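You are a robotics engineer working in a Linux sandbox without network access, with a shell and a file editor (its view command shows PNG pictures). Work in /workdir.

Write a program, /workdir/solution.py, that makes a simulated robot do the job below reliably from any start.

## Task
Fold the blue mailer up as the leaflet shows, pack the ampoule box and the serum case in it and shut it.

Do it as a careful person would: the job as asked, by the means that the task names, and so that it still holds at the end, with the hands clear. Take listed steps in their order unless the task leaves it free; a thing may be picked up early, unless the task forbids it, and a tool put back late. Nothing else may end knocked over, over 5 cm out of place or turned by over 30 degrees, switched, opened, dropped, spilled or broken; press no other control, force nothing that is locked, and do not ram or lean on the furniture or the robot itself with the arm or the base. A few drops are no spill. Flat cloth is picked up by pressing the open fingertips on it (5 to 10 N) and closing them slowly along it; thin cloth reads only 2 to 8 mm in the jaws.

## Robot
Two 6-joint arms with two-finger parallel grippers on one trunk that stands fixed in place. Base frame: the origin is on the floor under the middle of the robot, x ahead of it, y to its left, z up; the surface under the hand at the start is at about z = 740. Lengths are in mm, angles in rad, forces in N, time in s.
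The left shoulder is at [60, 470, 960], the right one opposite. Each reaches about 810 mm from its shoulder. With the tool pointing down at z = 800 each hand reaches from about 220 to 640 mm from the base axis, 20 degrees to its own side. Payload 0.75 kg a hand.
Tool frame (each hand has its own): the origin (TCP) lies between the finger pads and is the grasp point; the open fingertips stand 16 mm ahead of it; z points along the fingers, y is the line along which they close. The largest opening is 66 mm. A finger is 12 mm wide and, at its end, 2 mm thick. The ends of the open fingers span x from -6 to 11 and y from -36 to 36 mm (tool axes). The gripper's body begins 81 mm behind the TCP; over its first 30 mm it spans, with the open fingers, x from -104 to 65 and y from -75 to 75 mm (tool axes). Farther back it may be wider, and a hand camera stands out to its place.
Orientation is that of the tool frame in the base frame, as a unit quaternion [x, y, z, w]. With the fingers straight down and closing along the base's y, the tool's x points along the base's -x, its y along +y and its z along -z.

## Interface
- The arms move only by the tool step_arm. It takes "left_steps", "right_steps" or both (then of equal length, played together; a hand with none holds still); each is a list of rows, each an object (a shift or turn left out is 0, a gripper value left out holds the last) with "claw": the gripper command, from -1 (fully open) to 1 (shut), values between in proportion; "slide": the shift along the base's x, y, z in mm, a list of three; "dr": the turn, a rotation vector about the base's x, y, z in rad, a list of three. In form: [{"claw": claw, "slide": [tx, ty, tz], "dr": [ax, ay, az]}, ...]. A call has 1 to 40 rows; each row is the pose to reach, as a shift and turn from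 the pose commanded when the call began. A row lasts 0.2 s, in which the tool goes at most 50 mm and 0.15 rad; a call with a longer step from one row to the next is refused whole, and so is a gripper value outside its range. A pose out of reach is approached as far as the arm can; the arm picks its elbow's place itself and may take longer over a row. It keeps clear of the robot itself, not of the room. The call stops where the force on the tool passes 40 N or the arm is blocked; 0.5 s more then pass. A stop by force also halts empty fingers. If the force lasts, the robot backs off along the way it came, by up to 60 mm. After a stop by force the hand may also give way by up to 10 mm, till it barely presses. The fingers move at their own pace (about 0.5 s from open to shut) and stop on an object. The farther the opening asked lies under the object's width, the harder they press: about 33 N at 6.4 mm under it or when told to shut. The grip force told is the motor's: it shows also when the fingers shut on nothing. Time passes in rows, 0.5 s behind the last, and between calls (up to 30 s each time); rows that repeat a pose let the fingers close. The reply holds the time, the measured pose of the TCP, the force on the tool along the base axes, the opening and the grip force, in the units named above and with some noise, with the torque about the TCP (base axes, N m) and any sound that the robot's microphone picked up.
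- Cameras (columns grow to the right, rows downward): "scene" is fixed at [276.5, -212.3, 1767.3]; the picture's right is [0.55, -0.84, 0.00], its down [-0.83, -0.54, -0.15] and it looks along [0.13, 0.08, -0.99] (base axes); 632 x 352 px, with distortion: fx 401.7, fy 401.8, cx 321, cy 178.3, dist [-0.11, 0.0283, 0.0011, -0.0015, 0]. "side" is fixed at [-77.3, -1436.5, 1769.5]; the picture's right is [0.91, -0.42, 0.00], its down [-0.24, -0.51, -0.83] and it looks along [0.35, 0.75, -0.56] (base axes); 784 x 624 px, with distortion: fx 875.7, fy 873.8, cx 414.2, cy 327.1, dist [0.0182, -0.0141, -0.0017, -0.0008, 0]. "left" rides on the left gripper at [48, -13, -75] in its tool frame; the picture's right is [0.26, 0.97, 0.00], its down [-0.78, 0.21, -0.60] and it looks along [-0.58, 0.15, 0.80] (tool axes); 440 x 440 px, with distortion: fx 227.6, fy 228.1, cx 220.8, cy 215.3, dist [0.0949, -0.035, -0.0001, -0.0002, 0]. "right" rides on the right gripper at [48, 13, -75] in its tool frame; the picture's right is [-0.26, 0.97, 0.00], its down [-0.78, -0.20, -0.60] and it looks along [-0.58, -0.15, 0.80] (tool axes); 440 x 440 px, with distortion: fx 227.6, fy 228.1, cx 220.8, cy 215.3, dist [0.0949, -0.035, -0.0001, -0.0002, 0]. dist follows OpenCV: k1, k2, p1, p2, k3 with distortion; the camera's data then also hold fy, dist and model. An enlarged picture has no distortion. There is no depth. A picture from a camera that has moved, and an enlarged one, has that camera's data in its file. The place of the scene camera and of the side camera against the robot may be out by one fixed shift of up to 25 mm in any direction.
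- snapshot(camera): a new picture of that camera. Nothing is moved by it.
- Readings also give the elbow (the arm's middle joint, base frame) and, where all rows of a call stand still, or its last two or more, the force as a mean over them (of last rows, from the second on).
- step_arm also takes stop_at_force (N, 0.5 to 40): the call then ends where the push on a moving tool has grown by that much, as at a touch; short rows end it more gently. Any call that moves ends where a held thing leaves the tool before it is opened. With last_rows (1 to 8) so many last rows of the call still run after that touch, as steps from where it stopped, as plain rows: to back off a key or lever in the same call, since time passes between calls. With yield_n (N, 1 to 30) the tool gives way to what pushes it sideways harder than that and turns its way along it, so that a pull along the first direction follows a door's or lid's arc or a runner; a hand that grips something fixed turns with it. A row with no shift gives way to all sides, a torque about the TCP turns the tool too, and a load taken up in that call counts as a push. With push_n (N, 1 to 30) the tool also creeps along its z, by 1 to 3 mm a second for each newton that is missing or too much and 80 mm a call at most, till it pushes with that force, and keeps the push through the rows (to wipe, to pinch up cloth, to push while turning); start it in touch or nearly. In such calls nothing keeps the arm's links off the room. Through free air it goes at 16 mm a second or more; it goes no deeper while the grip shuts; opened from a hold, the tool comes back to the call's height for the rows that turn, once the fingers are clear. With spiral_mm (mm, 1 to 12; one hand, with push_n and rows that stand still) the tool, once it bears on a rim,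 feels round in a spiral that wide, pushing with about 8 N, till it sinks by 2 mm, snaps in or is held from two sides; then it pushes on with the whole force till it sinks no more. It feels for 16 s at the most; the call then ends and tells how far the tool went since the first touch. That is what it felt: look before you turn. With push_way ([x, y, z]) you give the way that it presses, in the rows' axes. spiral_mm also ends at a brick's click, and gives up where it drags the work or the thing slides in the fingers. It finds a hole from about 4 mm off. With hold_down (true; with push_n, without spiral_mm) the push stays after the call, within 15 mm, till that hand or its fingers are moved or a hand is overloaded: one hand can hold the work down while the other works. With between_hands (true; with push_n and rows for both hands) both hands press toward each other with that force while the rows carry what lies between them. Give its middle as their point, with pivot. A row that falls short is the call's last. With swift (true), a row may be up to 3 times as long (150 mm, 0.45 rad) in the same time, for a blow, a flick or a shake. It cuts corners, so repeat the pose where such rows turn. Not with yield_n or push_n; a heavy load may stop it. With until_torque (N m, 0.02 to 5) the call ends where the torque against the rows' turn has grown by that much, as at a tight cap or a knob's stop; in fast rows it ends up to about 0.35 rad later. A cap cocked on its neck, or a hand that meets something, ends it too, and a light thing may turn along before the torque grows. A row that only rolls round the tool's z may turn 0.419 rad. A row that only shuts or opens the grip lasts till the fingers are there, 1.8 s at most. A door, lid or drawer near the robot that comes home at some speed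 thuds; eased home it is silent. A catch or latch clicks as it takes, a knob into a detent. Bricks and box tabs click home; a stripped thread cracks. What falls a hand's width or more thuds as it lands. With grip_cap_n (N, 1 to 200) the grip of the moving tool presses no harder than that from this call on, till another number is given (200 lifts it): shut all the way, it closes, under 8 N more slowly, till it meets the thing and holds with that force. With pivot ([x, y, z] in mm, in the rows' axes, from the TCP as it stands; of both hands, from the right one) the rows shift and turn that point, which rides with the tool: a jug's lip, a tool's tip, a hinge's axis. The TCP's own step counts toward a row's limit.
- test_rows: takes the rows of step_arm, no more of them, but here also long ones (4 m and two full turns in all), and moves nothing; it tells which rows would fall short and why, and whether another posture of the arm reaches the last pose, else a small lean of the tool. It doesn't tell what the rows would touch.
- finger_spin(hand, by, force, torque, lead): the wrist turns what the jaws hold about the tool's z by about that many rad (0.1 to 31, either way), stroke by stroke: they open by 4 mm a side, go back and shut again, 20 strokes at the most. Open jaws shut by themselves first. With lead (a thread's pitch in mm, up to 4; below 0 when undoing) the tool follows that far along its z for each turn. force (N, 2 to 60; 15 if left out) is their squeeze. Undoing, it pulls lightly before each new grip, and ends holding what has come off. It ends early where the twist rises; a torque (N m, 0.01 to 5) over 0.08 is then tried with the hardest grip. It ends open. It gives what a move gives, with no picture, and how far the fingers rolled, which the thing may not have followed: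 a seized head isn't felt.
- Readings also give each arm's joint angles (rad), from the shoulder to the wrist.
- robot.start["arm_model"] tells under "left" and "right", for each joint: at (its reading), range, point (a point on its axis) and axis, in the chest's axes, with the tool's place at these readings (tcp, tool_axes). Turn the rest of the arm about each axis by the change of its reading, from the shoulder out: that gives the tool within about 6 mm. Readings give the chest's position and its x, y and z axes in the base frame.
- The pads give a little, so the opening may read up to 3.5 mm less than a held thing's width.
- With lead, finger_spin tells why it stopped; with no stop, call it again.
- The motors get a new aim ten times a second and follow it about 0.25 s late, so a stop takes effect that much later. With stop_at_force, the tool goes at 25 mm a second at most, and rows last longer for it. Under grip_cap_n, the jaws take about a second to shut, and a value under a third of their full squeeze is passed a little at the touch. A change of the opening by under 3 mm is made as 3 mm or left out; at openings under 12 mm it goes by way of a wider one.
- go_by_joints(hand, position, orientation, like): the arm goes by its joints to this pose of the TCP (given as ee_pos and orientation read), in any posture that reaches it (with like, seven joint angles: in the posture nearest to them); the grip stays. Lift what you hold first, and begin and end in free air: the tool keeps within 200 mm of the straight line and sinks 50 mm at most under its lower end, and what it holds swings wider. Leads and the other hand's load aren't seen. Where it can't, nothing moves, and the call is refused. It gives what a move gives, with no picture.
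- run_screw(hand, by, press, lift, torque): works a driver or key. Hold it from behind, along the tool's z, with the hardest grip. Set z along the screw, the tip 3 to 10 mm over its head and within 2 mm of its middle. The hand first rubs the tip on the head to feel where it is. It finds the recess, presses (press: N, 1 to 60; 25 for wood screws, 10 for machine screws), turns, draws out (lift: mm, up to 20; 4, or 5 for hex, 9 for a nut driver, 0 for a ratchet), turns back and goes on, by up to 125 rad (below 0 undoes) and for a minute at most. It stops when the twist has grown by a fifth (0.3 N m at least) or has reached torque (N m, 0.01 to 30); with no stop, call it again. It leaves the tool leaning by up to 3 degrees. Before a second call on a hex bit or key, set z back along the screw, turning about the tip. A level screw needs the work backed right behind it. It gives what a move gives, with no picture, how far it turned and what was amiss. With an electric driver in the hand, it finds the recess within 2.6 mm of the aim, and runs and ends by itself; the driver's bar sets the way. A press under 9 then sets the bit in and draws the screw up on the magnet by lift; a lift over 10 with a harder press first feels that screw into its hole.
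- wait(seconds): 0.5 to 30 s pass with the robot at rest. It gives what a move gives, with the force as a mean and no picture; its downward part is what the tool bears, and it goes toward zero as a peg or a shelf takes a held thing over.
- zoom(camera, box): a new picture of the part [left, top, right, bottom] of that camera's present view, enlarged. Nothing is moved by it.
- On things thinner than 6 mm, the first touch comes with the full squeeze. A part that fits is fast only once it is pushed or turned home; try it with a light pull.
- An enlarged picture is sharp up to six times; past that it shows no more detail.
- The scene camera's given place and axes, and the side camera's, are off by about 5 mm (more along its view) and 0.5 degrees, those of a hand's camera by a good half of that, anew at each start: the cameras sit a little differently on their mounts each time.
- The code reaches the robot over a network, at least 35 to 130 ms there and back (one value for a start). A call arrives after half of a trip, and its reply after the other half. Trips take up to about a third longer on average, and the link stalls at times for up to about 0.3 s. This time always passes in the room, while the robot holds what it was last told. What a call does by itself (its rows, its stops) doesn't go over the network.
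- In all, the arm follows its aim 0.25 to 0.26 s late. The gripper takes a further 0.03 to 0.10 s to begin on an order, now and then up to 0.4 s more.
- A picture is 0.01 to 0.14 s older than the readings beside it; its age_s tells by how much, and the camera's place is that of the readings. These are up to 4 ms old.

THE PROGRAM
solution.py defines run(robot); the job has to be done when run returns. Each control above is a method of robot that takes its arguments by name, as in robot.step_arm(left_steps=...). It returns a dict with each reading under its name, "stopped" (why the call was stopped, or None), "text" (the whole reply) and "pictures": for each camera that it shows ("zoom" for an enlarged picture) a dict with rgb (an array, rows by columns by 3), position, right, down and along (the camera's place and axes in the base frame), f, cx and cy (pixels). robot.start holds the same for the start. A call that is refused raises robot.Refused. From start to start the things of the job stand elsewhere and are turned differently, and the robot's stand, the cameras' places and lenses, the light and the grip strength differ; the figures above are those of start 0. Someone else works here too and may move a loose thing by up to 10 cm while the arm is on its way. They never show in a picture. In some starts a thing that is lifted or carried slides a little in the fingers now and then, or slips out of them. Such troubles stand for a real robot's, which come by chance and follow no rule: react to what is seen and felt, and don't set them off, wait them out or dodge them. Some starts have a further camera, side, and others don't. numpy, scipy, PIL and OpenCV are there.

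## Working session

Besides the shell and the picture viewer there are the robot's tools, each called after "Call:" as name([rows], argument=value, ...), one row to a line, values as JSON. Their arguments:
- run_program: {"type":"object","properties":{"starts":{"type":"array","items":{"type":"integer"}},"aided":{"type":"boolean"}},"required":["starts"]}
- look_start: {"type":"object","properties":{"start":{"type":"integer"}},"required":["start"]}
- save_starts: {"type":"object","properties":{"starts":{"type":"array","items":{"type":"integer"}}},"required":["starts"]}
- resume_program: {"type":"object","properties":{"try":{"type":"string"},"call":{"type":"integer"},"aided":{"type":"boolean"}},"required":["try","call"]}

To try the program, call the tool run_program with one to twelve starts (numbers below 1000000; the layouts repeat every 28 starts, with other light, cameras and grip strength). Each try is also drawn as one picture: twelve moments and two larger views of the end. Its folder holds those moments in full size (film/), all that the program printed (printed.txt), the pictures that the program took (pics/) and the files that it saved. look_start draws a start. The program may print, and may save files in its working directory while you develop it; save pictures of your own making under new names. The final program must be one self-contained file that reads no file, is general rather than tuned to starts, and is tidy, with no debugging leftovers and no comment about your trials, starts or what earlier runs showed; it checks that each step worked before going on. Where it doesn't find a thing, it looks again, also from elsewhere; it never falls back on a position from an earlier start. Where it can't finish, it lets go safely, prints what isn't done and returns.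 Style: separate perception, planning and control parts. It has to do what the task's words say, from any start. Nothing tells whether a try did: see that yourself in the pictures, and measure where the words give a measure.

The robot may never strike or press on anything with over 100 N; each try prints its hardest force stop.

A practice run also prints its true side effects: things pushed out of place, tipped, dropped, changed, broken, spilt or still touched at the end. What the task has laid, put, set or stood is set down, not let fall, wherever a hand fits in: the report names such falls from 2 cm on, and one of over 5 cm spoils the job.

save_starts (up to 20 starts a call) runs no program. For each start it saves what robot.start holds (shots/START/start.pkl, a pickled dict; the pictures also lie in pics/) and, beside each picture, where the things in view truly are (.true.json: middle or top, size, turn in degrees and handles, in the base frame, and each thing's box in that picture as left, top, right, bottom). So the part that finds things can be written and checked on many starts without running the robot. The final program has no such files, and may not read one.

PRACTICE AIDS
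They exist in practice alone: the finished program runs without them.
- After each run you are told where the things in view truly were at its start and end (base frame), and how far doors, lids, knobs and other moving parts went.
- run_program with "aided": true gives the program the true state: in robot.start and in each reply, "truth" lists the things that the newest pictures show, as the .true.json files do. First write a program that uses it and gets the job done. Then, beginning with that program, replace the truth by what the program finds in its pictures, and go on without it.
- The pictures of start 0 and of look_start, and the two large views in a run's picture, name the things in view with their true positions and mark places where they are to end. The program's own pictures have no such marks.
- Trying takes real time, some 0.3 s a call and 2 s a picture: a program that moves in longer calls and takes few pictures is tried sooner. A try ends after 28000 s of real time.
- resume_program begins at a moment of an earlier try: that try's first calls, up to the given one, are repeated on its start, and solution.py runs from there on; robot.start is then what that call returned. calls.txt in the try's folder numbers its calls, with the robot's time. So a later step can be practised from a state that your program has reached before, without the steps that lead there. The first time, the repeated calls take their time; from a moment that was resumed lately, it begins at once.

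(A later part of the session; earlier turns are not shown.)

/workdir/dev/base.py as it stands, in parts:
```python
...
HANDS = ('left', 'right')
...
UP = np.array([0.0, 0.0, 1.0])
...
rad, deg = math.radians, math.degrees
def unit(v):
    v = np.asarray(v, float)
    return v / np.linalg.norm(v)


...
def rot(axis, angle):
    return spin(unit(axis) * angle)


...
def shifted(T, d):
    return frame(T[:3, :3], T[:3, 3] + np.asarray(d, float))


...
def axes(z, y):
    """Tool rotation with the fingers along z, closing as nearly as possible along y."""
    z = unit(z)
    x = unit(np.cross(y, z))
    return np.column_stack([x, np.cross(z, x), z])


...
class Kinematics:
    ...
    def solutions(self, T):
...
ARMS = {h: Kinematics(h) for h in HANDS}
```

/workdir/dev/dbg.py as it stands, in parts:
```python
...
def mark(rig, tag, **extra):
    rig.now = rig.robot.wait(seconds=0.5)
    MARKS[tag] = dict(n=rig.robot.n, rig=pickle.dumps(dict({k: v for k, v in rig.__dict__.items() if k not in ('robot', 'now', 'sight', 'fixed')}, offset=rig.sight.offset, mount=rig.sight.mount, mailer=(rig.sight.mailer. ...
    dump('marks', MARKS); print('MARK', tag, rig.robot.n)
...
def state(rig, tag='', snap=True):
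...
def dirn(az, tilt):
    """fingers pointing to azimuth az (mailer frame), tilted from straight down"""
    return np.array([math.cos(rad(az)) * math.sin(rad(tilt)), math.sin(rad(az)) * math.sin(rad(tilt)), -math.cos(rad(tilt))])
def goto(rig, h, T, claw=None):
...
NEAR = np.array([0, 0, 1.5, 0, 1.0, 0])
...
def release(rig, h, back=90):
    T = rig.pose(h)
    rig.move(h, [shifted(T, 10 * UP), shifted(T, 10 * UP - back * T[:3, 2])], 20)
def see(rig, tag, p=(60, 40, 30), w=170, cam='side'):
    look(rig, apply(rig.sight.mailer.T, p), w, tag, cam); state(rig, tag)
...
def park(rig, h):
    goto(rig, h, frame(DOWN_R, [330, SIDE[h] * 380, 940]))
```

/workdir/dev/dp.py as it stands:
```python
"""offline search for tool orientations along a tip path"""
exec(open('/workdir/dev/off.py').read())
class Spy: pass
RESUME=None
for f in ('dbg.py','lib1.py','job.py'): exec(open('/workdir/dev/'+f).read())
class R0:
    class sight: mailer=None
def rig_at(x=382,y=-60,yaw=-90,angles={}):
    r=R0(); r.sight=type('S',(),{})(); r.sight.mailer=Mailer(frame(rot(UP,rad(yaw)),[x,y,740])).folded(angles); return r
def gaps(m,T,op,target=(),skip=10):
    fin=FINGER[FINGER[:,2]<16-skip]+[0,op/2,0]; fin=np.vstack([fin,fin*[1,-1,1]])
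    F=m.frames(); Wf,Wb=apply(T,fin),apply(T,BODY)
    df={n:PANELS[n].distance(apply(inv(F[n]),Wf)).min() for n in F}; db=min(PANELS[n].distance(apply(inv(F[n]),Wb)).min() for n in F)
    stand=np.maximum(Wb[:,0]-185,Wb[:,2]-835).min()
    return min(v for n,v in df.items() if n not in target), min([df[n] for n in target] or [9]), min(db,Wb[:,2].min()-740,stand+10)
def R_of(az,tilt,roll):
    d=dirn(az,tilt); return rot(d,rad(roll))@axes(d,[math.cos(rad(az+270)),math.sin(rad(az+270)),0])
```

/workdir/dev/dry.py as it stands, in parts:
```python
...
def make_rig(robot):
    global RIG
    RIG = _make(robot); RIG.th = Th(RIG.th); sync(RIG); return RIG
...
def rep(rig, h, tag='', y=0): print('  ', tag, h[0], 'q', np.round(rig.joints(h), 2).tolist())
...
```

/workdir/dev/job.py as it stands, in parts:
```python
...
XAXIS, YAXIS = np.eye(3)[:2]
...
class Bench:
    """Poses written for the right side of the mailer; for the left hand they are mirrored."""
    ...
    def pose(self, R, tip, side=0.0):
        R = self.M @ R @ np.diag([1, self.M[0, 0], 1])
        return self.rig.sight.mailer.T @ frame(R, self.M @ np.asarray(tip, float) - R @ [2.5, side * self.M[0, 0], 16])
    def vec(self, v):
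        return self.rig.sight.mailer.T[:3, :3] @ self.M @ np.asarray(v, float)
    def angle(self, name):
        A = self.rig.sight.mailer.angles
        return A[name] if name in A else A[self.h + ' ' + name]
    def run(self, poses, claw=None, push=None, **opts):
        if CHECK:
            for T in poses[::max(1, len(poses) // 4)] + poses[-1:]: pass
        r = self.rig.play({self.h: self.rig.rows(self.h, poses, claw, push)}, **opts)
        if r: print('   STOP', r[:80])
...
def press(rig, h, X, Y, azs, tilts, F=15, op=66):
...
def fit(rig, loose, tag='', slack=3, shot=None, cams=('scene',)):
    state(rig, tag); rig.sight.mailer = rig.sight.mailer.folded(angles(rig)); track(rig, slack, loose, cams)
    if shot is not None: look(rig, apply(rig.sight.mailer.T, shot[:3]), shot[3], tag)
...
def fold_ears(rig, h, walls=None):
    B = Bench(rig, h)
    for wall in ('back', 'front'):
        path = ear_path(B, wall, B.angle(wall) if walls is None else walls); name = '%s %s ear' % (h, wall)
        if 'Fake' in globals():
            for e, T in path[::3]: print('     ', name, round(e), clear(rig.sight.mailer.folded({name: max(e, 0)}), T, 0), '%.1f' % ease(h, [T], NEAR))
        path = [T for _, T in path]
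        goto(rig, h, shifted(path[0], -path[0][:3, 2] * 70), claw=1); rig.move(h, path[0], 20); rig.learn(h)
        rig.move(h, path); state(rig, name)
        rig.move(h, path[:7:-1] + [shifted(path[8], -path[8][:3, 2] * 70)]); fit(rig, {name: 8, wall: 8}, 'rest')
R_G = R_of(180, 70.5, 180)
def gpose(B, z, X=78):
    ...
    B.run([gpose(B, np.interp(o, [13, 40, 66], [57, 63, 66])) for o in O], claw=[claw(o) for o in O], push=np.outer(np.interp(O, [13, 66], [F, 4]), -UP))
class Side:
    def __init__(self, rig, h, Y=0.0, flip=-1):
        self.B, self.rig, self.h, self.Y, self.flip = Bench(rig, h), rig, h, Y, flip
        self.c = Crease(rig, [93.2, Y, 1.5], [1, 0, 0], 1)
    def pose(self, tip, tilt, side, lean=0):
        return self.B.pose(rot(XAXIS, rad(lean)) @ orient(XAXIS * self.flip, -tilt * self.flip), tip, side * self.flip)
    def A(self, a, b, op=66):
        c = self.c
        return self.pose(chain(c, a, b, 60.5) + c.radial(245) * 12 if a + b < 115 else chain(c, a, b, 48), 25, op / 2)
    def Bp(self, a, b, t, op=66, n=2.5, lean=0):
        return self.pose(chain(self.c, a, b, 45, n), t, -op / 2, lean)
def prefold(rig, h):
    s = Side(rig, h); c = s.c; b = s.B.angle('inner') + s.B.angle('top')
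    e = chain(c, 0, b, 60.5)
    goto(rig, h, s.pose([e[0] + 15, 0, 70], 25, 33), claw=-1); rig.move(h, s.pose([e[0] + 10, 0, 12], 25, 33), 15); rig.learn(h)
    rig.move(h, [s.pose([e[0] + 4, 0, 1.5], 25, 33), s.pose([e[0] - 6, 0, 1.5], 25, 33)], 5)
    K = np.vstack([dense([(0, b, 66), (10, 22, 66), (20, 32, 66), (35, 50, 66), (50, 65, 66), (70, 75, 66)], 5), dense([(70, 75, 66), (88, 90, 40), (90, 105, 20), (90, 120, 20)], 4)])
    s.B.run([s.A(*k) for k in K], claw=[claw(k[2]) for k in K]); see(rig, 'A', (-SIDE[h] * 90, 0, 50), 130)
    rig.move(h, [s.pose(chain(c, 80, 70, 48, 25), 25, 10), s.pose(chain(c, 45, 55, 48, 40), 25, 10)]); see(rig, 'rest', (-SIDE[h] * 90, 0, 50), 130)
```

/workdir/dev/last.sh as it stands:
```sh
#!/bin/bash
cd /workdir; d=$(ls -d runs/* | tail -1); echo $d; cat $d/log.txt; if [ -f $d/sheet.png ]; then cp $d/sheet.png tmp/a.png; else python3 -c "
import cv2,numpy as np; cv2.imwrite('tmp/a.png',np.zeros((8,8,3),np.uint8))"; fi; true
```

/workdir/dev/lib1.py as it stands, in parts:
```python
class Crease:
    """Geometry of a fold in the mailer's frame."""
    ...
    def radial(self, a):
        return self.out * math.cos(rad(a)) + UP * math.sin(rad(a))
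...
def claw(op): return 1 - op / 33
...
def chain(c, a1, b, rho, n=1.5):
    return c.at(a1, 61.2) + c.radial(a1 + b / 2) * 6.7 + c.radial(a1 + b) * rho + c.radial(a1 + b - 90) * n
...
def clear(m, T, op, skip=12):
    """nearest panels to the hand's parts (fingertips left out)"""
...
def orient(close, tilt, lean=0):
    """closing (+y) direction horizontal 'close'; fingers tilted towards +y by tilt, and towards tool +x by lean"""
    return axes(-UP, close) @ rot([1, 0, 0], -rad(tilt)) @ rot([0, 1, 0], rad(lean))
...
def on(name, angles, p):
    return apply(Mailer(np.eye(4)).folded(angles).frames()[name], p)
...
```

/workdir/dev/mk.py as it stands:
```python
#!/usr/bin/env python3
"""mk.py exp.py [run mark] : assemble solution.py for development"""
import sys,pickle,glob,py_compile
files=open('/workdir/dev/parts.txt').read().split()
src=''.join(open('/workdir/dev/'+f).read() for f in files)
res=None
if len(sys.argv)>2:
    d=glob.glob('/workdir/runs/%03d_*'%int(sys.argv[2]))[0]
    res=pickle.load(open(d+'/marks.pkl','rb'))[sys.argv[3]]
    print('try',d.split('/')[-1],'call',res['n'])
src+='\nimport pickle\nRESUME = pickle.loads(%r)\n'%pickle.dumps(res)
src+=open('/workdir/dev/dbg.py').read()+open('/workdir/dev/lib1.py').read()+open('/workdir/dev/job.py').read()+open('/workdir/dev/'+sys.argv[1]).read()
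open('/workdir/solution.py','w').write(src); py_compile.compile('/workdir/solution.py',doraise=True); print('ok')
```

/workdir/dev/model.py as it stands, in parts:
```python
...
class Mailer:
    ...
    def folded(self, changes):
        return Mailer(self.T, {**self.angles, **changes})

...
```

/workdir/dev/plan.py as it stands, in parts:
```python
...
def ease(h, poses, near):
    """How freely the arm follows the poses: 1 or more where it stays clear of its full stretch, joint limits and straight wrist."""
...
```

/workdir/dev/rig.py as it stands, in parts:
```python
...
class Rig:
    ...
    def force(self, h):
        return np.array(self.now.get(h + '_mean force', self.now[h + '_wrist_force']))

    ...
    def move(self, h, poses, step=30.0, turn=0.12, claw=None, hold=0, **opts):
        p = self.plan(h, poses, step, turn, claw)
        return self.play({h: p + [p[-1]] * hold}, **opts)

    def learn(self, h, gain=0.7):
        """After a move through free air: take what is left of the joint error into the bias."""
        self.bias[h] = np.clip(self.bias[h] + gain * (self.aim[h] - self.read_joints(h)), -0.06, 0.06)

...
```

Call:
resume_program(try="040_start1", call=310, aided=true)

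```text
start 1: the program ran to its end; ended at 482 s after 90 calls; force stops 1, the hardest at 40 N; side effects: trial box is still touched; trial box right inner is still touched; picture: runs/041_start1/film.png
truly, at the start (base frame, mm): blue mailer middle [380.0, -159.0, 741.0], turned -94.0 degrees; ampoule box middle [359.0, 198.0, 749.0], turned 43.0 degrees; blue mailer inside top [384.0, -160.0, 743.0], turned -94.0 degrees; serum case middle [412.0, -496.0, 749.0], turned 93.0 degrees; blue mailer left inner wall middle [392.0, 31.0, 741.0], turned to 0.0 degrees (shut 90.0, open 0.0); blue mailer left wall top middle [390.0, -2.0, 741.0], turned to 0.0 degrees (shut 90.0, open 0.0); blue mailer left outer wall middle [388.0, -36.0, 741.0], turned to -0.0 degrees (shut 90.0, open 0.0); blue mailer left front ear middle [299.0, -38.0, 741.0], turned to -0.0 degrees (shut 90.0, open 0.0); blue mailer right inner wall middle [367.0, -350.0, 741.0], turned to 0.0 degrees (shut 90.0, open 0.0); blue mailer right wall top middle [369.0, -317.0, 741.0], turned to 0.0 degrees (shut 90.0, open 0.0); blue mailer left back ear middle [475.0, -49.0, 741.0], turned to 0.0 degrees (shut 90.0, open 0.0); blue mailer right outer wall middle [372.0, -283.0, 741.0], turned to -0.0 degrees (shut 90.0, open 0.0); blue mailer right back ear middle [460.0, -281.0, 741.0], turned to 0.0 degrees (shut 90.0, open 0.0); blue mailer right front ear middle [284.0, -269.0, 741.0], turned to -0.0 degrees (shut 90.0, open 0.0); blue mailer front wall middle [291.0, -154.0, 741.0], turned to 0.0 degrees (shut 90.0, open 0.0); blue mailer back wall middle [469.0, -165.0, 741.0], turned to -0.0 degrees (shut 90.0, open 0.0)
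truly, at the end (base frame, mm): blue mailer middle [386.0, -56.0, 741.0], turned -87.0 degrees; ampoule box middle [555.0, 246.0, 749.0], turned 45.0 degrees; blue mailer inside top [390.0, -56.0, 743.0], turned -87.0 degrees; serum case middle [412.0, -496.0, 749.0], turned 93.0 degrees; blue mailer right wall top middle [390.0, -135.0, 804.0], turned to 22.8 degrees (shut 90.0, open 0.0); blue mailer right inner wall middle [388.0, -104.0, 799.0], turned to 70.1 degrees (shut 90.0, open 0.0); blue mailer right outer wall middle [391.0, -143.0, 772.0], turned to 102.0 degrees (shut 90.0, open 0.0); blue mailer left outer wall middle [379.0, 67.0, 742.0], turned to 0.6 degrees (shut 90.0, open 0.0); blue mailer right back ear middle [441.0, -132.0, 778.0], turned to 115.4 degrees (shut 90.0, open 0.0); blue mailer right front ear middle [339.0, -138.0, 778.0], turned to 115.7 degrees (shut 90.0, open 0.0); blue mailer left back ear middle [453.0, 63.0, 767.0], turned to -1.3 degrees (shut 90.0, open 0.0); blue mailer left wall top middle [377.0, 101.0, 742.0], turned to 5.0 degrees (shut 90.0, open 0.0); blue mailer left front ear middle [307.0, 56.0, 767.0], turned to -0.8 degrees (shut 90.0, open 0.0); blue mailer back wall middle [459.0, -52.0, 769.0], turned to 62.6 degrees (shut 90.0, open 0.0); blue mailer front wall middle [313.0, -60.0, 768.0], turned to 62.6 degrees (shut 90.0, open 0.0); blue mailer left inner wall middle [376.0, 134.0, 747.0], turned to 3.1 degrees (shut 90.0, open 0.0)
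truly, parts that move: blue mailer left inner wall turns from 90 (shut) to 0 (open) degrees: 0 at the start, 0 to 3.1 on the way, 3.1 at the end; blue mailer left wall top turns from 90 (shut) to 0 (open) degrees: 0 at the start, -0.2 to 5 on the way, 5 at the end; blue mailer left outer wall turns from 90 (shut) to 0 (open) degrees: -0 at the start, -0.8 to 0.7 on the way, 0.6 at the end; blue mailer left front ear turns from 90 (shut) to 0 (open) degrees: -0 at the start, -0.9 to -0 on the way, -0.8 at the end; blue mailer right inner wall turns from 90 (shut) to 0 (open) degrees: 0 at the start, 0 to 87.1 on the way, 70.1 at the end; blue mailer right wall top turns from 90 (shut) to 0 (open) degrees: 0 at the start, 0 to 30.3 on the way, 22.8 at the end; blue mailer left back ear turns from 90 (shut) to 0 (open) degrees: 0 at the start, -1.4 to 0 on the way, -1.3 at the end; blue mailer right outer wall turns from 90 (shut) to 0 (open) degrees: -0 at the start, -0 to 109.6 on the way, 102 at the end
```

```bash
cd /workdir; dev/last.sh | cut -c1-200
```

```text
runs/041_start1
   press left 76 0 az 0 tilt 33 
[] t=440 ([381.0, -59.0, 741.0], -90.0, 0) BW=53 FW=61 LBE=-1 LIW=3 LWT=5 RBE=75 RFE=78
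   track [381.2 -57.8] yaw -89.6 [514. 484.] {'B': (52, np.float64(0.2)), 'F': (61, np.float64(0.4))}
[A] t=455 ([380.0, -58.0, 741.0], -90.0, 0) BW=56 FW=56 LBE=-1 LIW=3 LWT=5 RBE=129 RFE=136 RIW=43 ROW=110 RWT=30
[rest] t=457 ([380.0, -58.0, 741.0], -90.0, 0) BW=53 FW=55 LBE=-1 LIW=3 LWT=5 RBE=75 RFE=78 RIW=20 ROW=57 RWT=15
MARK prefold 338
  B r tip [58.8  9.9 84.9] aim [58.8  9.9 84.9] F [-2.8  4.8  2.1] q 0.19 0.82 0.55 op 65.8 stopped in row 11 (left hand): the force on the tool passed its limit at 40 N (the readings are from after t
[B120] t=463 ([386.0, -54.0, 741.0], -87.0, 0) BW=54 FW=55 LBE=-1 LIW=3 LWT=5 RBE=96 RFE=95 RIW=43 ROW=92 RWT=19
  B r tip [42.3  9.6 68.3] aim [56.1  0.  32.1] F [ 10.1 -10.8  23.6] q 0.00 0.91 0.78 op 65.5  stops so far: 1, the hardest at 40 N
[B140] t=466 ([386.0, -54.0, 741.0], -87.0, 0) BW=58 FW=58 LBE=-1 LIW=3 LWT=5 RBE=114 RFE=114 RIW=64 ROW=103 RWT=17
[40] t=468 ([386.0, -56.0, 741.0], -87.0, 0) BW=59 FW=59 LBE=-1 LIW=3 LWT=5 RBE=115 RFE=115 RIW=64 ROW=104 RWT=20
MARK B 358
  sq r tip [76.9  9.8 62.4] aim [95.5 -0.  27. ] F [-5.4  0.2 35.7] q 0.00 0.92 0.79 op 33.2  stops so far: 1, the hardest at 40 N
   grip 3.3
[32] t=470 ([386.0, -56.0, 741.0], -87.0, 0) BW=60 FW=60 LBE=-1 LIW=3 LWT=5 RBE=115 RFE=115 RIW=65 ROW=102 RWT=22
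  sq r tip [74.6 10.3 63. ] aim [95.5 -0.  24. ] F [-10.8   3.8  34.2] q 0.00 0.90 0.79 op 31.8  stops so far: 1, the hardest at 40 N
   grip 16.6
[24] t=472 ([386.0, -56.0, 741.0], -87.0, 0) BW=60 FW=60 LBE=-1 LIW=3 LWT=5 RBE=113 RFE=113 RIW=78 ROW=102 RWT=12
  sq r tip [72.3 10.4 63.8] aim [95.5  0.  22. ] F [-11.7   4.4  26. ] q 0.00 0.89 0.78 op 30.2  stops so far: 1, the hardest at 40 N
   grip 23.3
[17] t=474 ([386.0, -56.0, 741.0], -87.0, 0) BW=60 FW=60 LBE=-1 LIW=3 LWT=5 RBE=112 RFE=112 RIW=83 ROW=101 RWT=8
  sq r tip [71.2 10.7 64.1] aim [95.5  0.  21. ] F [-12.6   3.7  24.6] q 0.00 0.88 0.78 op 28.5  stops so far: 1, the hardest at 40 N
   grip 23.2
[12] t=476 ([386.0, -56.0, 741.0], -87.0, 0) BW=60 FW=60 LBE=-1 LIW=3 LWT=5 RBE=112 RFE=112 RIW=85 ROW=100 RWT=7
  sq r tip [70.9 10.3 63.2] aim [95.5 -0.  20. ] F [-12.4   3.9  25.5] q 0.00 0.88 0.77 op 27.5  stops so far: 1, the hardest at 40 N
   grip 22.6
[8] t=477 ([386.0, -56.0, 741.0], -87.0, 0) BW=60 FW=60 LBE=-1 LIW=3 LWT=5 RBE=111 RFE=111 RIW=86 ROW=100 RWT=6
  sq r tip [69.  10.  64.5] aim [95.5 -0.  20. ] F [-13.5   4.   24.7] q 0.00 0.87 0.77 op 26.8  stops so far: 1, the hardest at 40 N
   grip 21.2
[3] t=479 ([386.0, -56.0, 741.0], -87.0, 0) BW=60 FW=60 LBE=-1 LIW=3 LWT=5 RBE=111 RFE=111 RIW=87 ROW=100 RWT=6
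[open] t=481 ([386.0, -56.0, 741.0], -87.0, 0) BW=62 FW=63 LBE=-1 LIW=3 LWT=5 RBE=115 RFE=116 RIW=70 ROW=102 RWT=23
```

View /workdir/tmp/a.png

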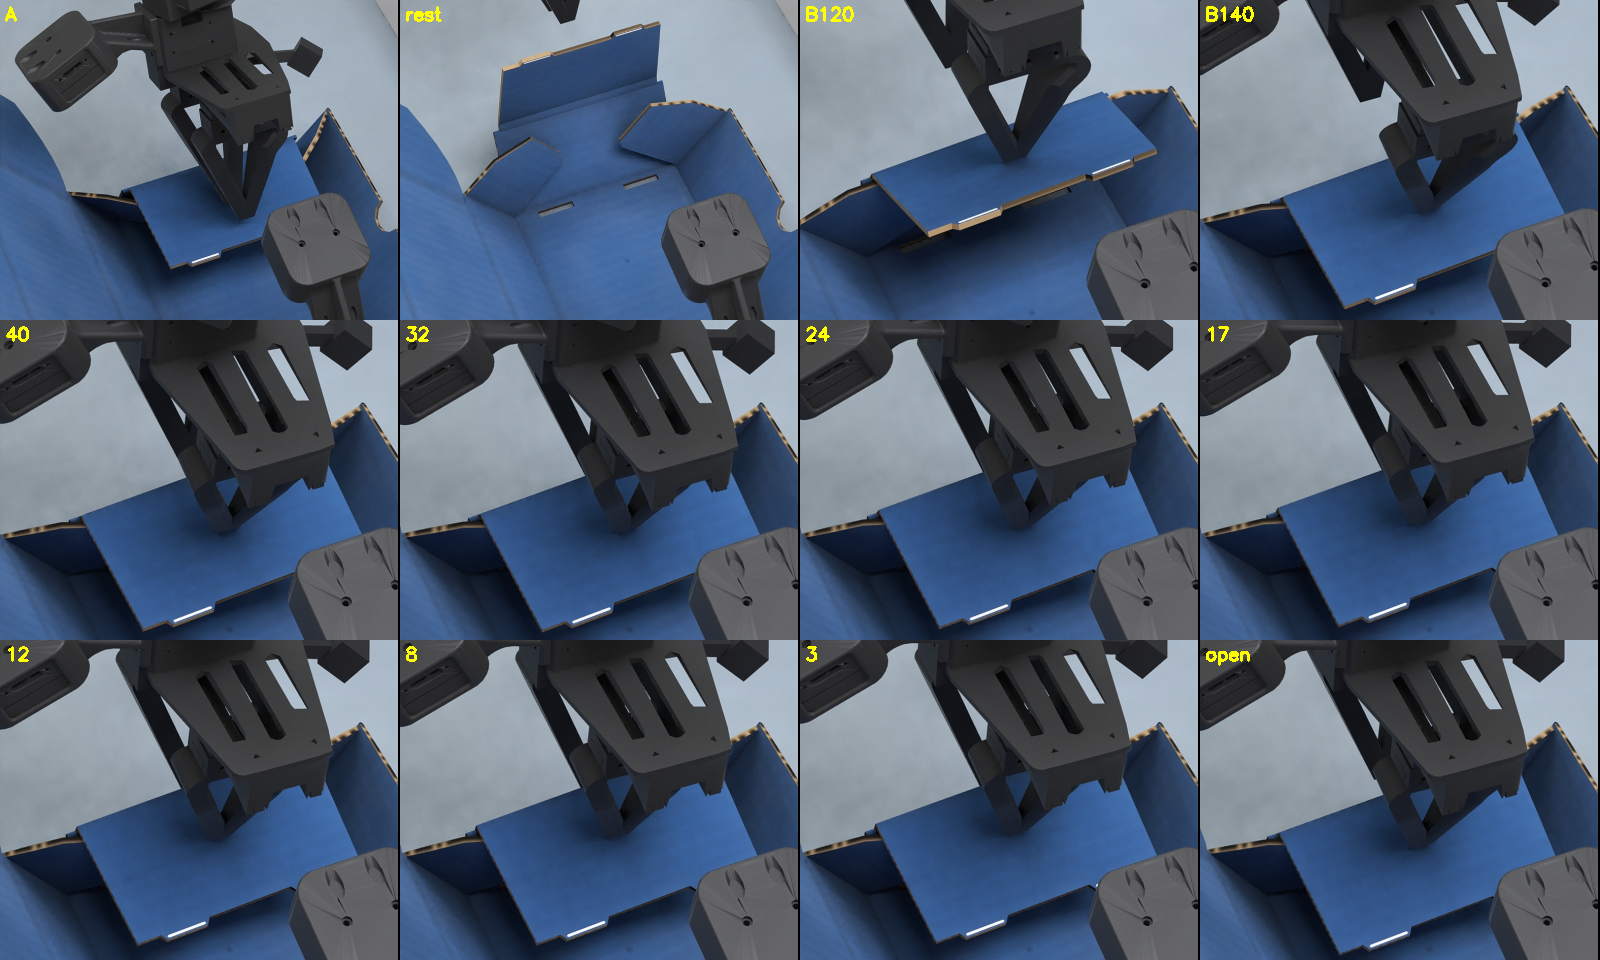

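```bash
cd /workdir/dev
python3 - <<'E'
s=open('job.py').read()
i=s.index('R_G = R_of'); j=s.index('class Side:')
s=s[:i]+'''def chamfer(wall, w, e):
    return on('right %s ear' % wall, {wall: w, 'right %s ear' % wall: e}, [89.8 + 45, (59 + 49.9) * (1 if wall == 'back' else -1), 1.5])
def gpose(B, Pb, Pf):
    """both fingers' lower inner edges on the two points"""
    op = min(66, np.linalg.norm(Pb - Pf) - 5); y = unit(Pb - Pf)
    R = axes(np.cross(y, np.cross(dirn(180, 70.5), y)), -y)
    return B.pose(R, Pb - R @ [5.5 + 8.9, -2.5, -25], -op / 2), op
def cinch(rig, h, F=12, top=92, e1=100):
    B = Bench(rig, h); wb, wf, eb, ef = (B.angle(n) for n in ('back', 'front', 'back ear', 'front ear'))
    Pf = chamfer('front', wf, ef); w1 = next(w for w in np.arange(wb, 95) if np.linalg.norm(chamfer('back', w, eb) - Pf) < 71)
    def one(w, lift, dz=0):
        Pb = chamfer('back', w, eb) + UP * dz; d = Pf - chamfer('back', w1, eb); d[2] = Pf[2] + lift + dz - Pb[2]
        return gpose(B, Pb, Pb + unit(d) * 71)[0]
    goto(rig, h, shifted(one(wb, 11, 45), B.vec([30, 0, 0])), claw=-1); rig.move(h, one(wb, 11, 10), 15); rig.learn(h)
    B.run([one(wb, 11, dz) for dz in (5, 0, 0, 0)], push=np.outer([0, 1, 3, 4], -UP)); yield 'hook'
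    B.run([one(w, 11) for w in np.linspace(wb, w1, 8)], push=-UP * 4); yield 'drag'
    B.run([one(w1, l) for l in (7, 3, 0, -1, -1)], push=np.outer([4, 4, 5, 6, 7], -UP)); yield 'both'
    t = np.linspace(0, 1, 9)[1:]
    G = [gpose(B, chamfer('back', w1 + (top - w1) * k, eb + (e1 - eb) * k), chamfer('front', wf + (top - wf) * k, ef + (e1 - ef) * k)) for k in t]
    B.run([g[0] for g in G], claw=[claw(g[1]) for g in G], push=np.outer(7 + (F - 7) * t, -UP)); yield 'cinched'
'''+s[j:]
open('job.py','w').write(s)
E
cat > e29.py <<'E'
def main(robot):
    rig = make_rig(robot); fit(rig, {'back': 8, 'front': 8}); print(rig.force('left'))
    for tag in cinch(rig, 'right'):
        rep(rig, 'right', tag); see(rig, tag, (60, 0, 40), 130)
    fit(rig, {'back': 8, 'front': 8}); print(rig.force('left'))
    release(rig, 'left'); fit(rig, {'back': 8, 'front': 8}); mark(rig, 'g')
E
python3 mk.py e29.py 40 rears; python3 dry.py | grep -v ' q ' | awk '!s[$0]++'
```

```text
try 040_start1 call 310
ok
[ 0.6 -1.6  1.4]
```

Call:
resume_program(try="040_start1", call=310, aided=true)

```text
start 1: the program ran to its end; ended at 453 s after 45 calls; force stops 0; side effects: trial box right front ear is still touched; trial box right back ear is still touched; picture: runs/042_start1/film.png
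truly, at the start (base frame, mm): blue mailer middle [380.0, -159.0, 741.0], turned -94.0 degrees; ampoule box middle [359.0, 198.0, 749.0], turned 43.0 degrees; blue mailer inside top [384.0, -160.0, 743.0], turned -94.0 degrees; serum case middle [412.0, -496.0, 749.0], turned 93.0 degrees; blue mailer left inner wall middle [392.0, 31.0, 741.0], turned to 0.0 degrees (shut 90.0, open 0.0); blue mailer left wall top middle [390.0, -2.0, 741.0], turned to 0.0 degrees (shut 90.0, open 0.0); blue mailer left outer wall middle [388.0, -36.0, 741.0], turned to -0.0 degrees (shut 90.0, open 0.0); blue mailer left front ear middle [299.0, -38.0, 741.0], turned to -0.0 degrees (shut 90.0, open 0.0); blue mailer right inner wall middle [367.0, -350.0, 741.0], turned to 0.0 degrees (shut 90.0, open 0.0); blue mailer right wall top middle [369.0, -317.0, 741.0], turned to 0.0 degrees (shut 90.0, open 0.0); blue mailer left back ear middle [475.0, -49.0, 741.0], turned to 0.0 degrees (shut 90.0, open 0.0); blue mailer right outer wall middle [372.0, -283.0, 741.0], turned to -0.0 degrees (shut 90.0, open 0.0); blue mailer right back ear middle [460.0, -281.0, 741.0], turned to 0.0 degrees (shut 90.0, open 0.0); blue mailer right front ear middle [284.0, -269.0, 741.0], turned to -0.0 degrees (shut 90.0, open 0.0); blue mailer front wall middle [291.0, -154.0, 741.0], turned to 0.0 degrees (shut 90.0, open 0.0); blue mailer back wall middle [469.0, -165.0, 741.0], turned to -0.0 degrees (shut 90.0, open 0.0)
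truly, at the end (base frame, mm): blue mailer middle [382.0, -60.0, 741.0], turned -90.0 degrees; ampoule box middle [555.0, 246.0, 749.0], turned 45.0 degrees; blue mailer inside top [386.0, -60.0, 743.0], turned -90.0 degrees; serum case middle [412.0, -496.0, 749.0], turned 93.0 degrees; blue mailer right front ear middle [349.0, -141.0, 770.0], turned to 109.0 degrees (shut 90.0, open 0.0); blue mailer right back ear middle [419.0, -144.0, 773.0], turned to 102.7 degrees (shut 90.0, open 0.0); blue mailer right outer wall middle [382.0, -184.0, 742.0], turned to 0.2 degrees (shut 90.0, open 0.0); blue mailer front wall middle [324.0, -60.0, 772.0], turned to 92.4 degrees (shut 90.0, open 0.0); blue mailer right lid wing middle [450.0, -163.0, 861.0], turned to 13.8 degrees (shut 90.0, open 0.0); blue mailer back wall middle [444.0, -60.0, 772.0], turned to 83.4 degrees (shut 90.0, open 0.0); blue mailer left inner wall middle [381.0, 131.0, 746.0], turned to 2.9 degrees (shut 90.0, open 0.0); blue mailer right wall top middle [383.0, -218.0, 742.0], turned to 7.3 degrees (shut 90.0, open 0.0); blue mailer lid middle [454.0, -59.0, 859.0], turned to -0.3 degrees (shut 90.0, open 0.0); blue mailer left wall top middle [381.0, 98.0, 742.0], turned to 4.6 degrees (shut 90.0, open 0.0); blue mailer right inner wall middle [383.0, -250.0, 749.0], turned to 5.3 degrees (shut 90.0, open 0.0); blue mailer left front ear middle [323.0, 56.0, 771.0], turned to -0.8 degrees (shut 90.0, open 0.0)
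truly, parts that move: blue mailer left inner wall turns from 90 (shut) to 0 (open) degrees: 0 at the start, 0 to 2.9 on the way, 2.9 at the end; blue mailer left wall top turns from 90 (shut) to 0 (open) degrees: 0 at the start, -0.5 to 4.6 on the way, 4.6 at the end; blue mailer left outer wall turns from 90 (shut) to 0 (open) degrees: -0 at the start, -0.7 to -0 on the way, -0 at the end; blue mailer left front ear turns from 90 (shut) to 0 (open) degrees: -0 at the start, -0.9 to -0 on the way, -0.8 at the end; blue mailer right inner wall turns from 90 (shut) to 0 (open) degrees: 0 at the start, 0 to 5.3 on the way, 5.3 at the end; blue mailer right wall top turns from 90 (shut) to 0 (open) degrees: 0 at the start, 0 to 7.3 on the way, 7.3 at the end; blue mailer left back ear turns from 90 (shut) to 0 (open) degrees: 0 at the start, -1.4 to 0 on the way, -1.3 at the end; blue mailer right outer wall turns from 90 (shut) to 0 (open) degrees: -0 at the start, -0 to 0.2 on the way, 0.2 at the end
```

```bash
cd /workdir; dev/last.sh | cut -c1-200
```

```text
runs/042_start1
[] t=428 ([381.0, -60.0, 742.0], -90.0, 0) FW=61 LBE=-1 RBE=75 RFE=78 RIW=5 RWT=7
   track [382.  -58.4] yaw -89.8 [440. 414.] {'B': (52, np.float64(0.2)), 'F': (61, np.float64(0.4))}
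[ 2.9 -2.3 19.6]
  hook r tip [72.9 22.3 74.7] aim [73.6 19.9 71.7] F [ 1.8 -3.4  9.9] q 1.72 1.10 -2.48 op 65.5  
[hook] t=440 ([381.0, -60.0, 742.0], -90.0, 0) BW=53 LBE=-1 RBE=75 RFE=78 RIW=5 RLW=14 RWT=7
  drag r tip [72.5 -9.  72.9] aim [73.6 -8.1 67.4] F [ 2.1 -4.1 10.5] q 1.74 1.13 -2.43 op 64.2  
[drag] t=443 ([381.0, -60.0, 742.0], -90.0, 0) BW=84 FW=61 LBE=-1 RBE=76 RFE=78 RLW=14 RWT=7
  both r tip [ 72.4 -10.3  66.1] aim [ 74.8 -11.6  57.6] F [ 0.5 -1.1 10.4] q 1.82 1.09 -2.65 op 64.5  
[both] t=445 ([381.0, -60.0, 742.0], -90.0, 0) BW=84 FW=60 LBE=-1 RBE=75 RFE=78 RLW=14 RWT=7
  cinched r tip [52.5  1.3 58.1] aim [59.  -6.6 37.7] F [ 3.5 -5.9 22.3] q 1.84 1.06 -2.74 op 18.8  
[cinched] t=449 ([382.0, -60.0, 741.0], -90.0, 0) BW=84 FW=92 LBE=-1 RBE=102 RFE=108 RLW=14 RWT=7
[] t=449 ([382.0, -60.0, 741.0], -90.0, 0) BW=84 FW=92 LBE=-1 RBE=102 RFE=108 RLW=14 RWT=7
   track [382.4 -57.8] yaw -89.7 [553. 528.] {'B': (83, np.float64(0.1)), 'F': (92, np.float64(0.3))}
[ 3.7 -3.2 20.1]
[] t=452 ([382.0, -60.0, 741.0], -90.0, 0) BW=84 FW=92 LIW=3 LWT=5 RBE=103 RFE=109 RIW=5 RLW=14 RWT=7
   track [382.5 -57.9] yaw -89.7 [579. 562.] {'B': (83, np.float64(0.1)), 'F': (92, np.float64(0.3))}
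MARK g 355
```

View /workdir/tmp/a.png

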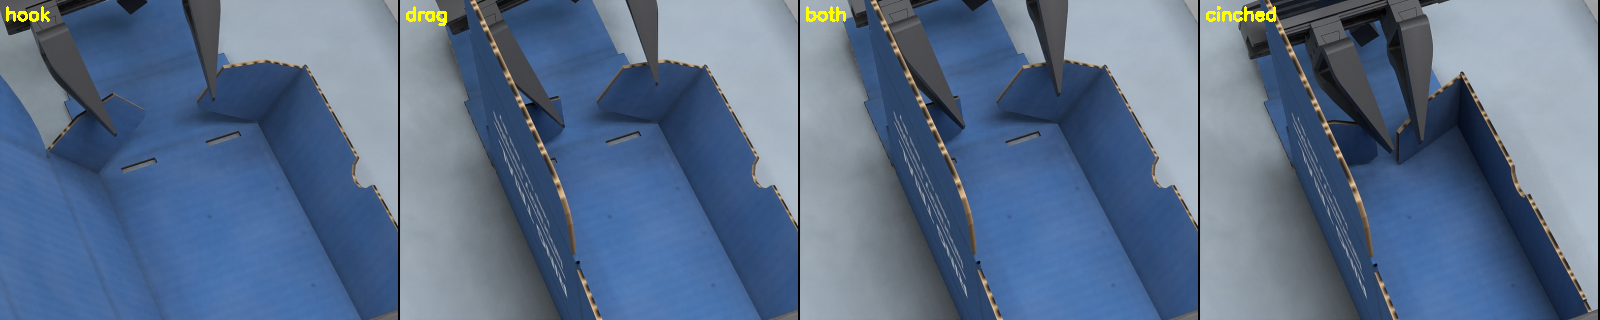

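```bash
cd /workdir/dev; cat > t6.py <<'E'
exec(open('/workdir/dev/dp.py').read())
base={'right top':8,'right inner':5}
for wall,sy in (('back',1),('front',-1)):
  for e,r,s in ((-12,38,36),(20,38,36),(60,38,34),(100,38,32),(130,36,32),(160,34,32)):
    res=[]
    for az in range(110,260,12):
      for tilt in (25,40,50,58):
        for roll in (0,180):
            R=R_of(az,tilt,roll); sc=[]
            for w in (84,92):
                n='right %s ear'%wall
                rig=rig_at(angles={**base,'back':w,'front':w,n:e,**({'right back ear':80} if wall=='front' else {})})
                tip=on(n,{wall:w,n:e},[89.8+r,sy*(59+s),-2])
                es=ease('left',[Bench(rig,'left').pose(R,tip)],NEAR)
                if es<0.9: sc=None;break
                g=gaps(rig.sight.mailer,Bench(rig,'right').pose(R,tip),0,[n],14)
                sc.append((g[0],g[1],g[2],es))
            if sc:
                s_=np.min(sc,0); res.append((min(s_[0]/10,s_[2]/20,s_[3]/1.2,(s_[1]+1)/2),az,tilt,roll,s_))
    res.sort(key=lambda r:-r[0]); print(wall,'e',e,' '.join('%d/%d/%d:%.1f'%(*r[1:4],r[0]) for r in res[:12]))
E
python3 t6.py
```

```text
back e -12 194/58/180:1.4 206/58/180:1.1 194/50/180:1.0 182/50/180:1.0 206/50/180:1.0 182/58/180:1.0 170/50/180:0.9 182/50/0:0.8 194/50/0:0.8 206/50/0:0.8 170/50/0:0.8 158/50/180:0.7
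back e 20 206/58/180:1.3 194/58/180:1.1 170/50/180:1.0 182/50/180:1.0 158/50/0:0.9 170/50/0:0.9 182/50/0:0.9 158/50/180:0.9 182/58/180:0.9 194/50/180:0.8 170/58/180:0.8 122/50/180:0.8
back e 60 110/40/0:0.9 158/50/180:0.7 134/58/180:0.7 110/40/180:0.6 146/58/180:0.6 158/58/180:0.5 122/50/0:0.5 158/50/0:0.5 182/58/180:0.5 170/50/0:0.5 170/58/180:0.5 194/58/180:0.5
back e 100 158/58/180:0.7 170/58/180:0.7 170/50/180:0.5 110/40/180:0.5 146/58/180:0.4 110/25/0:0.3 182/50/180:0.3 182/58/180:0.3 170/40/0:0.2 122/25/0:0.2 110/40/0:0.1 182/50/0:0.1
back e 130 158/58/180:0.6 110/40/0:0.5 170/58/180:0.2 146/58/180:0.1 122/50/180:0.0 110/40/180:0.0 110/25/0:0.0 110/25/180:0.0 110/50/0:0.0 110/50/180:0.0 110/58/180:0.0 122/25/0:0.0
back e 160 146/58/180:0.2 110/25/0:0.0 110/25/180:0.0 110/40/0:0.0 110/40/180:0.0 110/50/0:0.0 110/50/180:0.0 110/58/180:0.0 122/25/0:0.0 122/25/180:0.0 122/50/0:0.0 122/50/180:0.0
front e -12 206/25/180:1.5 206/40/0:1.5 206/25/0:1.5 206/40/180:1.5 206/50/180:1.3 194/50/180:1.3 194/40/0:1.3 194/40/180:1.3 182/50/180:1.3 194/25/180:1.3 194/25/0:1.3 170/50/180:1.1
front e 20 194/50/180:1.4 182/50/180:1.3 146/58/180:1.2 194/40/0:1.2 158/58/180:1.2 194/40/180:1.1 170/50/180:1.1 110/25/180:1.1 182/25/180:1.1 182/25/0:1.1 182/40/0:1.1 110/40/180:1.1
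front e 60 182/50/180:1.3 170/50/180:1.1 122/50/180:1.0 182/40/0:1.0 122/58/180:0.9 158/50/180:0.9 134/50/180:0.9 146/58/180:0.8 146/50/180:0.8 182/40/180:0.8 158/25/0:0.8 170/40/0:0.8
front e 100 170/50/180:1.0 158/50/180:0.8 182/58/180:0.7 158/58/180:0.7 170/58/180:0.7 146/58/180:0.6 158/25/0:0.5 146/25/180:0.5 158/25/180:0.5 182/50/180:0.3 194/58/180:0.2 158/50/0:0.2
front e 130 182/58/180:0.3 170/25/180:0.3 170/58/180:0.3 170/50/180:0.2 170/25/0:0.2 182/50/180:0.2 182/25/0:0.2 182/25/180:0.2 182/40/0:0.2 182/40/180:0.2 194/58/180:0.0 110/25/0:0.0
front e 160 110/25/0:0.0 110/25/180:0.0 110/40/180:0.0 110/50/180:0.0 110/58/180:0.0 122/25/0:0.0 122/25/180:0.0 122/40/180:0.0 122/50/180:0.0 122/58/180:0.0 134/25/0:0.0 134/25/180:0.0
```

```bash
cd /workdir/dev; python3 - <<'E'
s=open('job.py').read()
s=s.replace("""        c = self.c
        return self.pose(chain(c, a, b, 60.5) + c.radial(245) * 12 if a + b < 115 else chain(c, a, b, 48), 25, op / 2)""","""        c = self.c; k = np.interp(a, [10, 45], [0, 1])
        return self.pose((chain(c, a, b, 60.5) + c.radial(245) * 12 if a + b < 115 else chain(c, a, b, 48)) - YAXIS * 12 * k, 25, op / 2, 25 * k)""")
s=s.replace("""[s.pose(chain(c, 80, 70, 48, 25), 25, 10), s.pose(chain(c, 45, 55, 48, 40), 25, 10)]""","""[s.pose(chain(c, 80, 70, 48, 25) - YAXIS * 12, 25, 10, 25), s.pose(chain(c, 45, 55, 48, 40) - YAXIS * 12, 25, 10, 25)]""")
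s=s.replace("""def Bp(self, a, b, t, op=66, n=2.5, lean=0):""","""def Bp(self, a, b, t, op=66, n=2.5, lean=14):""")
s=s.replace("""    s.B.run([s.A(*k) for k in K]""","""    if 'Fake' in globals():
        for k in K[::5]: print('     A', k, clear(rig.sight.mailer, s.A(*k), k[2]))
    s.B.run([s.A(*k) for k in K]""")
open('job.py','w').write(s)
E
cat > e30.py <<'E'
def main(robot):
    rig = make_rig(robot); fake = 'Fake' in globals()
    release(rig, 'left'); park(rig, 'left'); press(rig, 'right', 145, 0, (0, -15, 15), (20, 26, 32), op=40); fit(rig, {'back': 8, 'front': 8})
    fold_ears(rig, 'left'); fit(rig, {'back': 8, 'front': 8}); mark(rig, 'ears')
    if fake: rig.sight.mailer = rig.sight.mailer.folded({'left back ear': 75, 'left front ear': 75})
    for tag in cinch(rig, 'left'):
        rep(rig, 'left', tag); state(rig, tag)
    release(rig, 'right'); fit(rig, {'back': 8, 'front': 8}); mark(rig, 'g')
    if fake: rig.sight.mailer = rig.sight.mailer.folded({'back': 90, 'front': 90})
    prefold(rig, 'right'); fit(rig, {'back': 8, 'front': 8}); mark(rig, 'prefold')
E
python3 mk.py e30.py 40 rears; python3 dry.py | grep -v ' q ' | awk '!s[$0]++'
```

```text
try 040_start1 call 310
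ok
   press right 145 0 az 0 tilt 20 
      left back ear -12 +:LBE 1 -:LBE 0 1.8
      left back ear 21 +:LBE 0 -:LBE 0 1.8
      left back ear 54 +:LBE 1 -:LBE 0 1.8
      left back ear 86  1.8
      left back ear 119  1.7
      left back ear 152  1.5
      left front ear -12 +:LFE 4 -:LFE 0 1.2
      left front ear 21 +:LFE 0 -:LFE 0 1.3
      left front ear 54 +:LFE 0 -:LFE 0 1.5
      left front ear 86 +:LFE 0 -:LFE 0 1.6
      left front ear 119 +:LFE 0 -:LFE 3 1.7
      left front ear 152 +:LFE 0 1.7
     A [ 0.  12.6 66. ] -:RI 2
     A [10. 22. 66.] 
     A [20. 32. 66.] 
     A [35. 50. 66.] 
     A [50. 65. 66.] 
     A [70. 75. 66.] 
     A [88. 90. 40.] body:T 9
     A [ 90.  108.8  20. ] body:L 9 body:T 9 body:RW 5
   !! ['right'] line [1071, 1060, 911] ['q4 0.05']
   !! ['right'] line [1071, 1061, 590] ['q4 0.10', '-step -0.44']
```

```bash
cd /workdir/dev; cat > t6.py <<'E'
exec(open('/workdir/dev/dp.py').read())
np.set_printoptions(precision=2)
def test(flip,keys):
    for a,b,tilt,lean,yaw,op in keys:
        rig=rig_at(angles={'back':90,'front':90,'right wing':14,'right outer':a,'right top':b*.3,'right inner':b*.7,'right back ear':90,'right front ear':90})
        c=Crease(rig,[93.2,0,1.5],[1,0,0],1)
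        tip=chain(c,a,b,60.5)+c.radial(270-tilt)*12 if a+b<115 else chain(c,a,b,48)
        R=rot(UP,rad(yaw))@rot(XAXIS,rad(lean))@orient(XAXIS*flip,-tilt*flip)
        P={h:Bench(rig,h).pose(R,tip,op/2*flip) for h in HANDS}
        print('  ',a,b,tilt,lean,yaw,np.array(gaps(rig.sight.mailer,P['right'],op,['right inner'])),[[q[3:] for q in ARMS[h].solutions(P[h]) if q[4]>0][0] for h in HANDS])
print('D405 front'); test(1,[(0,12,25,20,0,66),(0,12,25,10,20,66),(0,12,25,10,-20,66),(0,12,15,14,0,66),(0,12,18,18,0,66),(20,32,18,14,0,66),(35,50,15,14,0,66),(50,65,15,14,0,66),(70,75,12,14,0,66),(88,90,8,14,0,66),(90,120,5,14,0,66)])
print('cam front'); test(-1,[(35,50,25,20,0,66),(50,65,25,20,20,66),(50,65,25,20,-20,66),(70,75,35,20,0,66),(88,90,40,20,0,30),(90,120,40,20,0,20),(90,120,5,28,0,20)])
E
python3 t6.py
```

```text
D405 front
   0 12 25 20 0 [33.65  2.   51.73] [array([1.51, 0.07, 2.37]), array([2.04, 0.26, 1.56])]
   0 12 25 10 20 [38.33  0.04 53.62] [array([0.82, 0.5 , 2.72]), array([0.95, 0.54, 2.31])]
   0 12 25 10 -20 [37.53  0.   38.65] [array([ 0.19,  0.17, -2.21]), array([1.4 , 0.16, 2.61])]
   0 12 15 14 0 [25.65  1.61 51.9 ] [array([ 0.01,  0.32, -2.36]), array([ 0.53,  0.19, -3.12])]
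   0 12 18 18 0 [27.44  1.75 55.8 ] [array([-0.05,  0.18, -2.31]), array([1.36, 0.11, 2.31])]
   20 32 18 14 0 [39.1   1.37 49.11] [array([ 0.07,  0.46, -2.39]), array([ 0.36,  0.36, -2.9 ])]
   35 50 15 14 0 [45.04  0.85 44.18] [array([-0.05,  0.66, -2.21]), array([ 0.08,  0.5 , -2.52])]
   50 65 15 14 0 [33.53  7.42 21.3 ] [array([-0.07,  0.75, -2.16]), array([ 0.03,  0.56, -2.4 ])]
   70 75 12 14 0 [35.69  9.4  18.59] [array([-0.12,  0.9 , -2.08]), array([-0.08,  0.66, -2.23])]
   88 90 8 14 0 [36.65  8.4  18.21] [array([-0.17,  1.05, -2.02]), array([-0.17,  0.74, -2.1 ])]
   90 120 5 14 0 [18.76  2.61 18.23] [array([-0.2 ,  1.08, -2.  ]), array([-0.22,  0.74, -2.05])]
cam front
   35 50 25 20 0 [46.06  1.13 60.58] [array([0.05, 0.36, 0.78]), array([0.54, 0.27, 0.11])]
   50 65 25 20 20 [23.98  9.16 18.56] [array([0.44, 0.51, 0.11]), array([ 0.73,  0.48, -0.36])]
   50 65 25 20 -20 [39.88  3.79 49.36] [array([-0.43,  0.54,  1.61]), array([-0.41,  0.33,  1.47])]
   70 75 35 20 0 [27.08  9.06 13.21] [array([0.39, 0.29, 0.5 ]), array([ 1.09,  0.26, -0.36])]
   88 90 40 20 0 [12.36  0.29  0.62] [array([ 1.03,  0.2 , -0.14]), array([ 1.74,  0.31, -1.02])]
   90 120 40 20 0 [0. 0. 0.] [array([ 1.42,  0.18, -0.55]), array([ 1.98,  0.34, -1.29])]
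   90 120 5 28 0 [13.97  0.    8.22] [array([-0.54,  0.85,  1.43]), array([-0.72,  0.56,  1.56])]
```

```bash
cd /workdir/dev; python3 - <<'E'
s=open('t6.py').read()
i=s.index("print('D405")
s=s[:i]+'''print('D405 front'); test(1,[(12,21,15,0,0,66),(12,21,15,5,-15,66),(12,21,12,0,-10,66),(12,21,10,0,0,66),(20,32,12,4,-8,66),(35,50,12,10,0,66),(50,65,12,14,0,66),(70,75,12,14,0,66),(90,120,10,14,0,66)])
print('cam front'); test(-1,[(0,12,25,0,0,66),(20,32,25,0,0,66),(30,45,25,0,-10,66),(35,50,25,0,-20,66),(45,60,25,5,-30,66),(60,70,30,5,-40,66)])
'''
open('t6.py','w').write(s)
E
python3 t6.py
```

```text
D405 front
   12 21 15 0 0 [16.42  2.25 23.11] [array([ 0.29,  0.72, -2.6 ]), array([ 0.39,  0.64, -2.94])]
   12 21 15 5 -15 [10.78  0.   15.01] [array([ 0.1 ,  0.58, -2.16]), array([ 0.26,  0.46, -2.55])]
   12 21 12 0 -10 [6.31 0.5  8.61] [array([ 0.18,  0.73, -2.32]), array([ 0.27,  0.62, -2.64])]
   12 21 10 0 0 [16.17  2.25 22.36] [array([ 0.17,  0.79, -2.48]), array([ 0.24,  0.67, -2.77])]
   20 32 12 4 -8 [13.51  0.5  30.07] [array([ 0.09,  0.75, -2.24]), array([ 0.19,  0.62, -2.55])]
   35 50 12 10 0 [40.62  0.8  36.76] [array([-0.01,  0.79, -2.24]), array([ 0.08,  0.63, -2.5 ])]
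   50 65 12 14 0 [33.66  6.9  20.6 ] [array([-0.11,  0.82, -2.12]), array([-0.05,  0.62, -2.32])]
   70 75 12 14 0 [35.69  9.4  18.59] [array([-0.12,  0.9 , -2.08]), array([-0.08,  0.66, -2.23])]
   90 120 10 14 0 [14.39  1.29 18.16] [array([-0.16,  0.93, -2.02]), array([-0.15,  0.62, -2.12])]
cam front
   0 12 25 0 0 [35.21  2.   30.64] [array([0.7 , 0.55, 0.09]), array([ 0.82,  0.56, -0.31])]
   20 32 25 0 0 [14.13  2.02 42.77] [array([0.54, 0.68, 0.33]), array([ 0.65,  0.68, -0.04])]
   30 45 25 0 -10 [14.    1.25 39.76] [array([0.41, 0.66, 0.66]), array([0.57, 0.63, 0.28])]
   35 50 25 0 -20 [10.51  0.25 32.75] [array([0.29, 0.63, 0.96]), array([0.48, 0.57, 0.57])]
   45 60 25 5 -30 [ 9.52  0.   18.34] [array([-0.04,  0.62,  1.46]), array([0.13, 0.46, 1.12])]
   60 70 30 5 -40 [ 8.1   4.54 18.98] [array([-0.24,  0.56,  1.83]), array([-0.11,  0.36,  1.56])]
```

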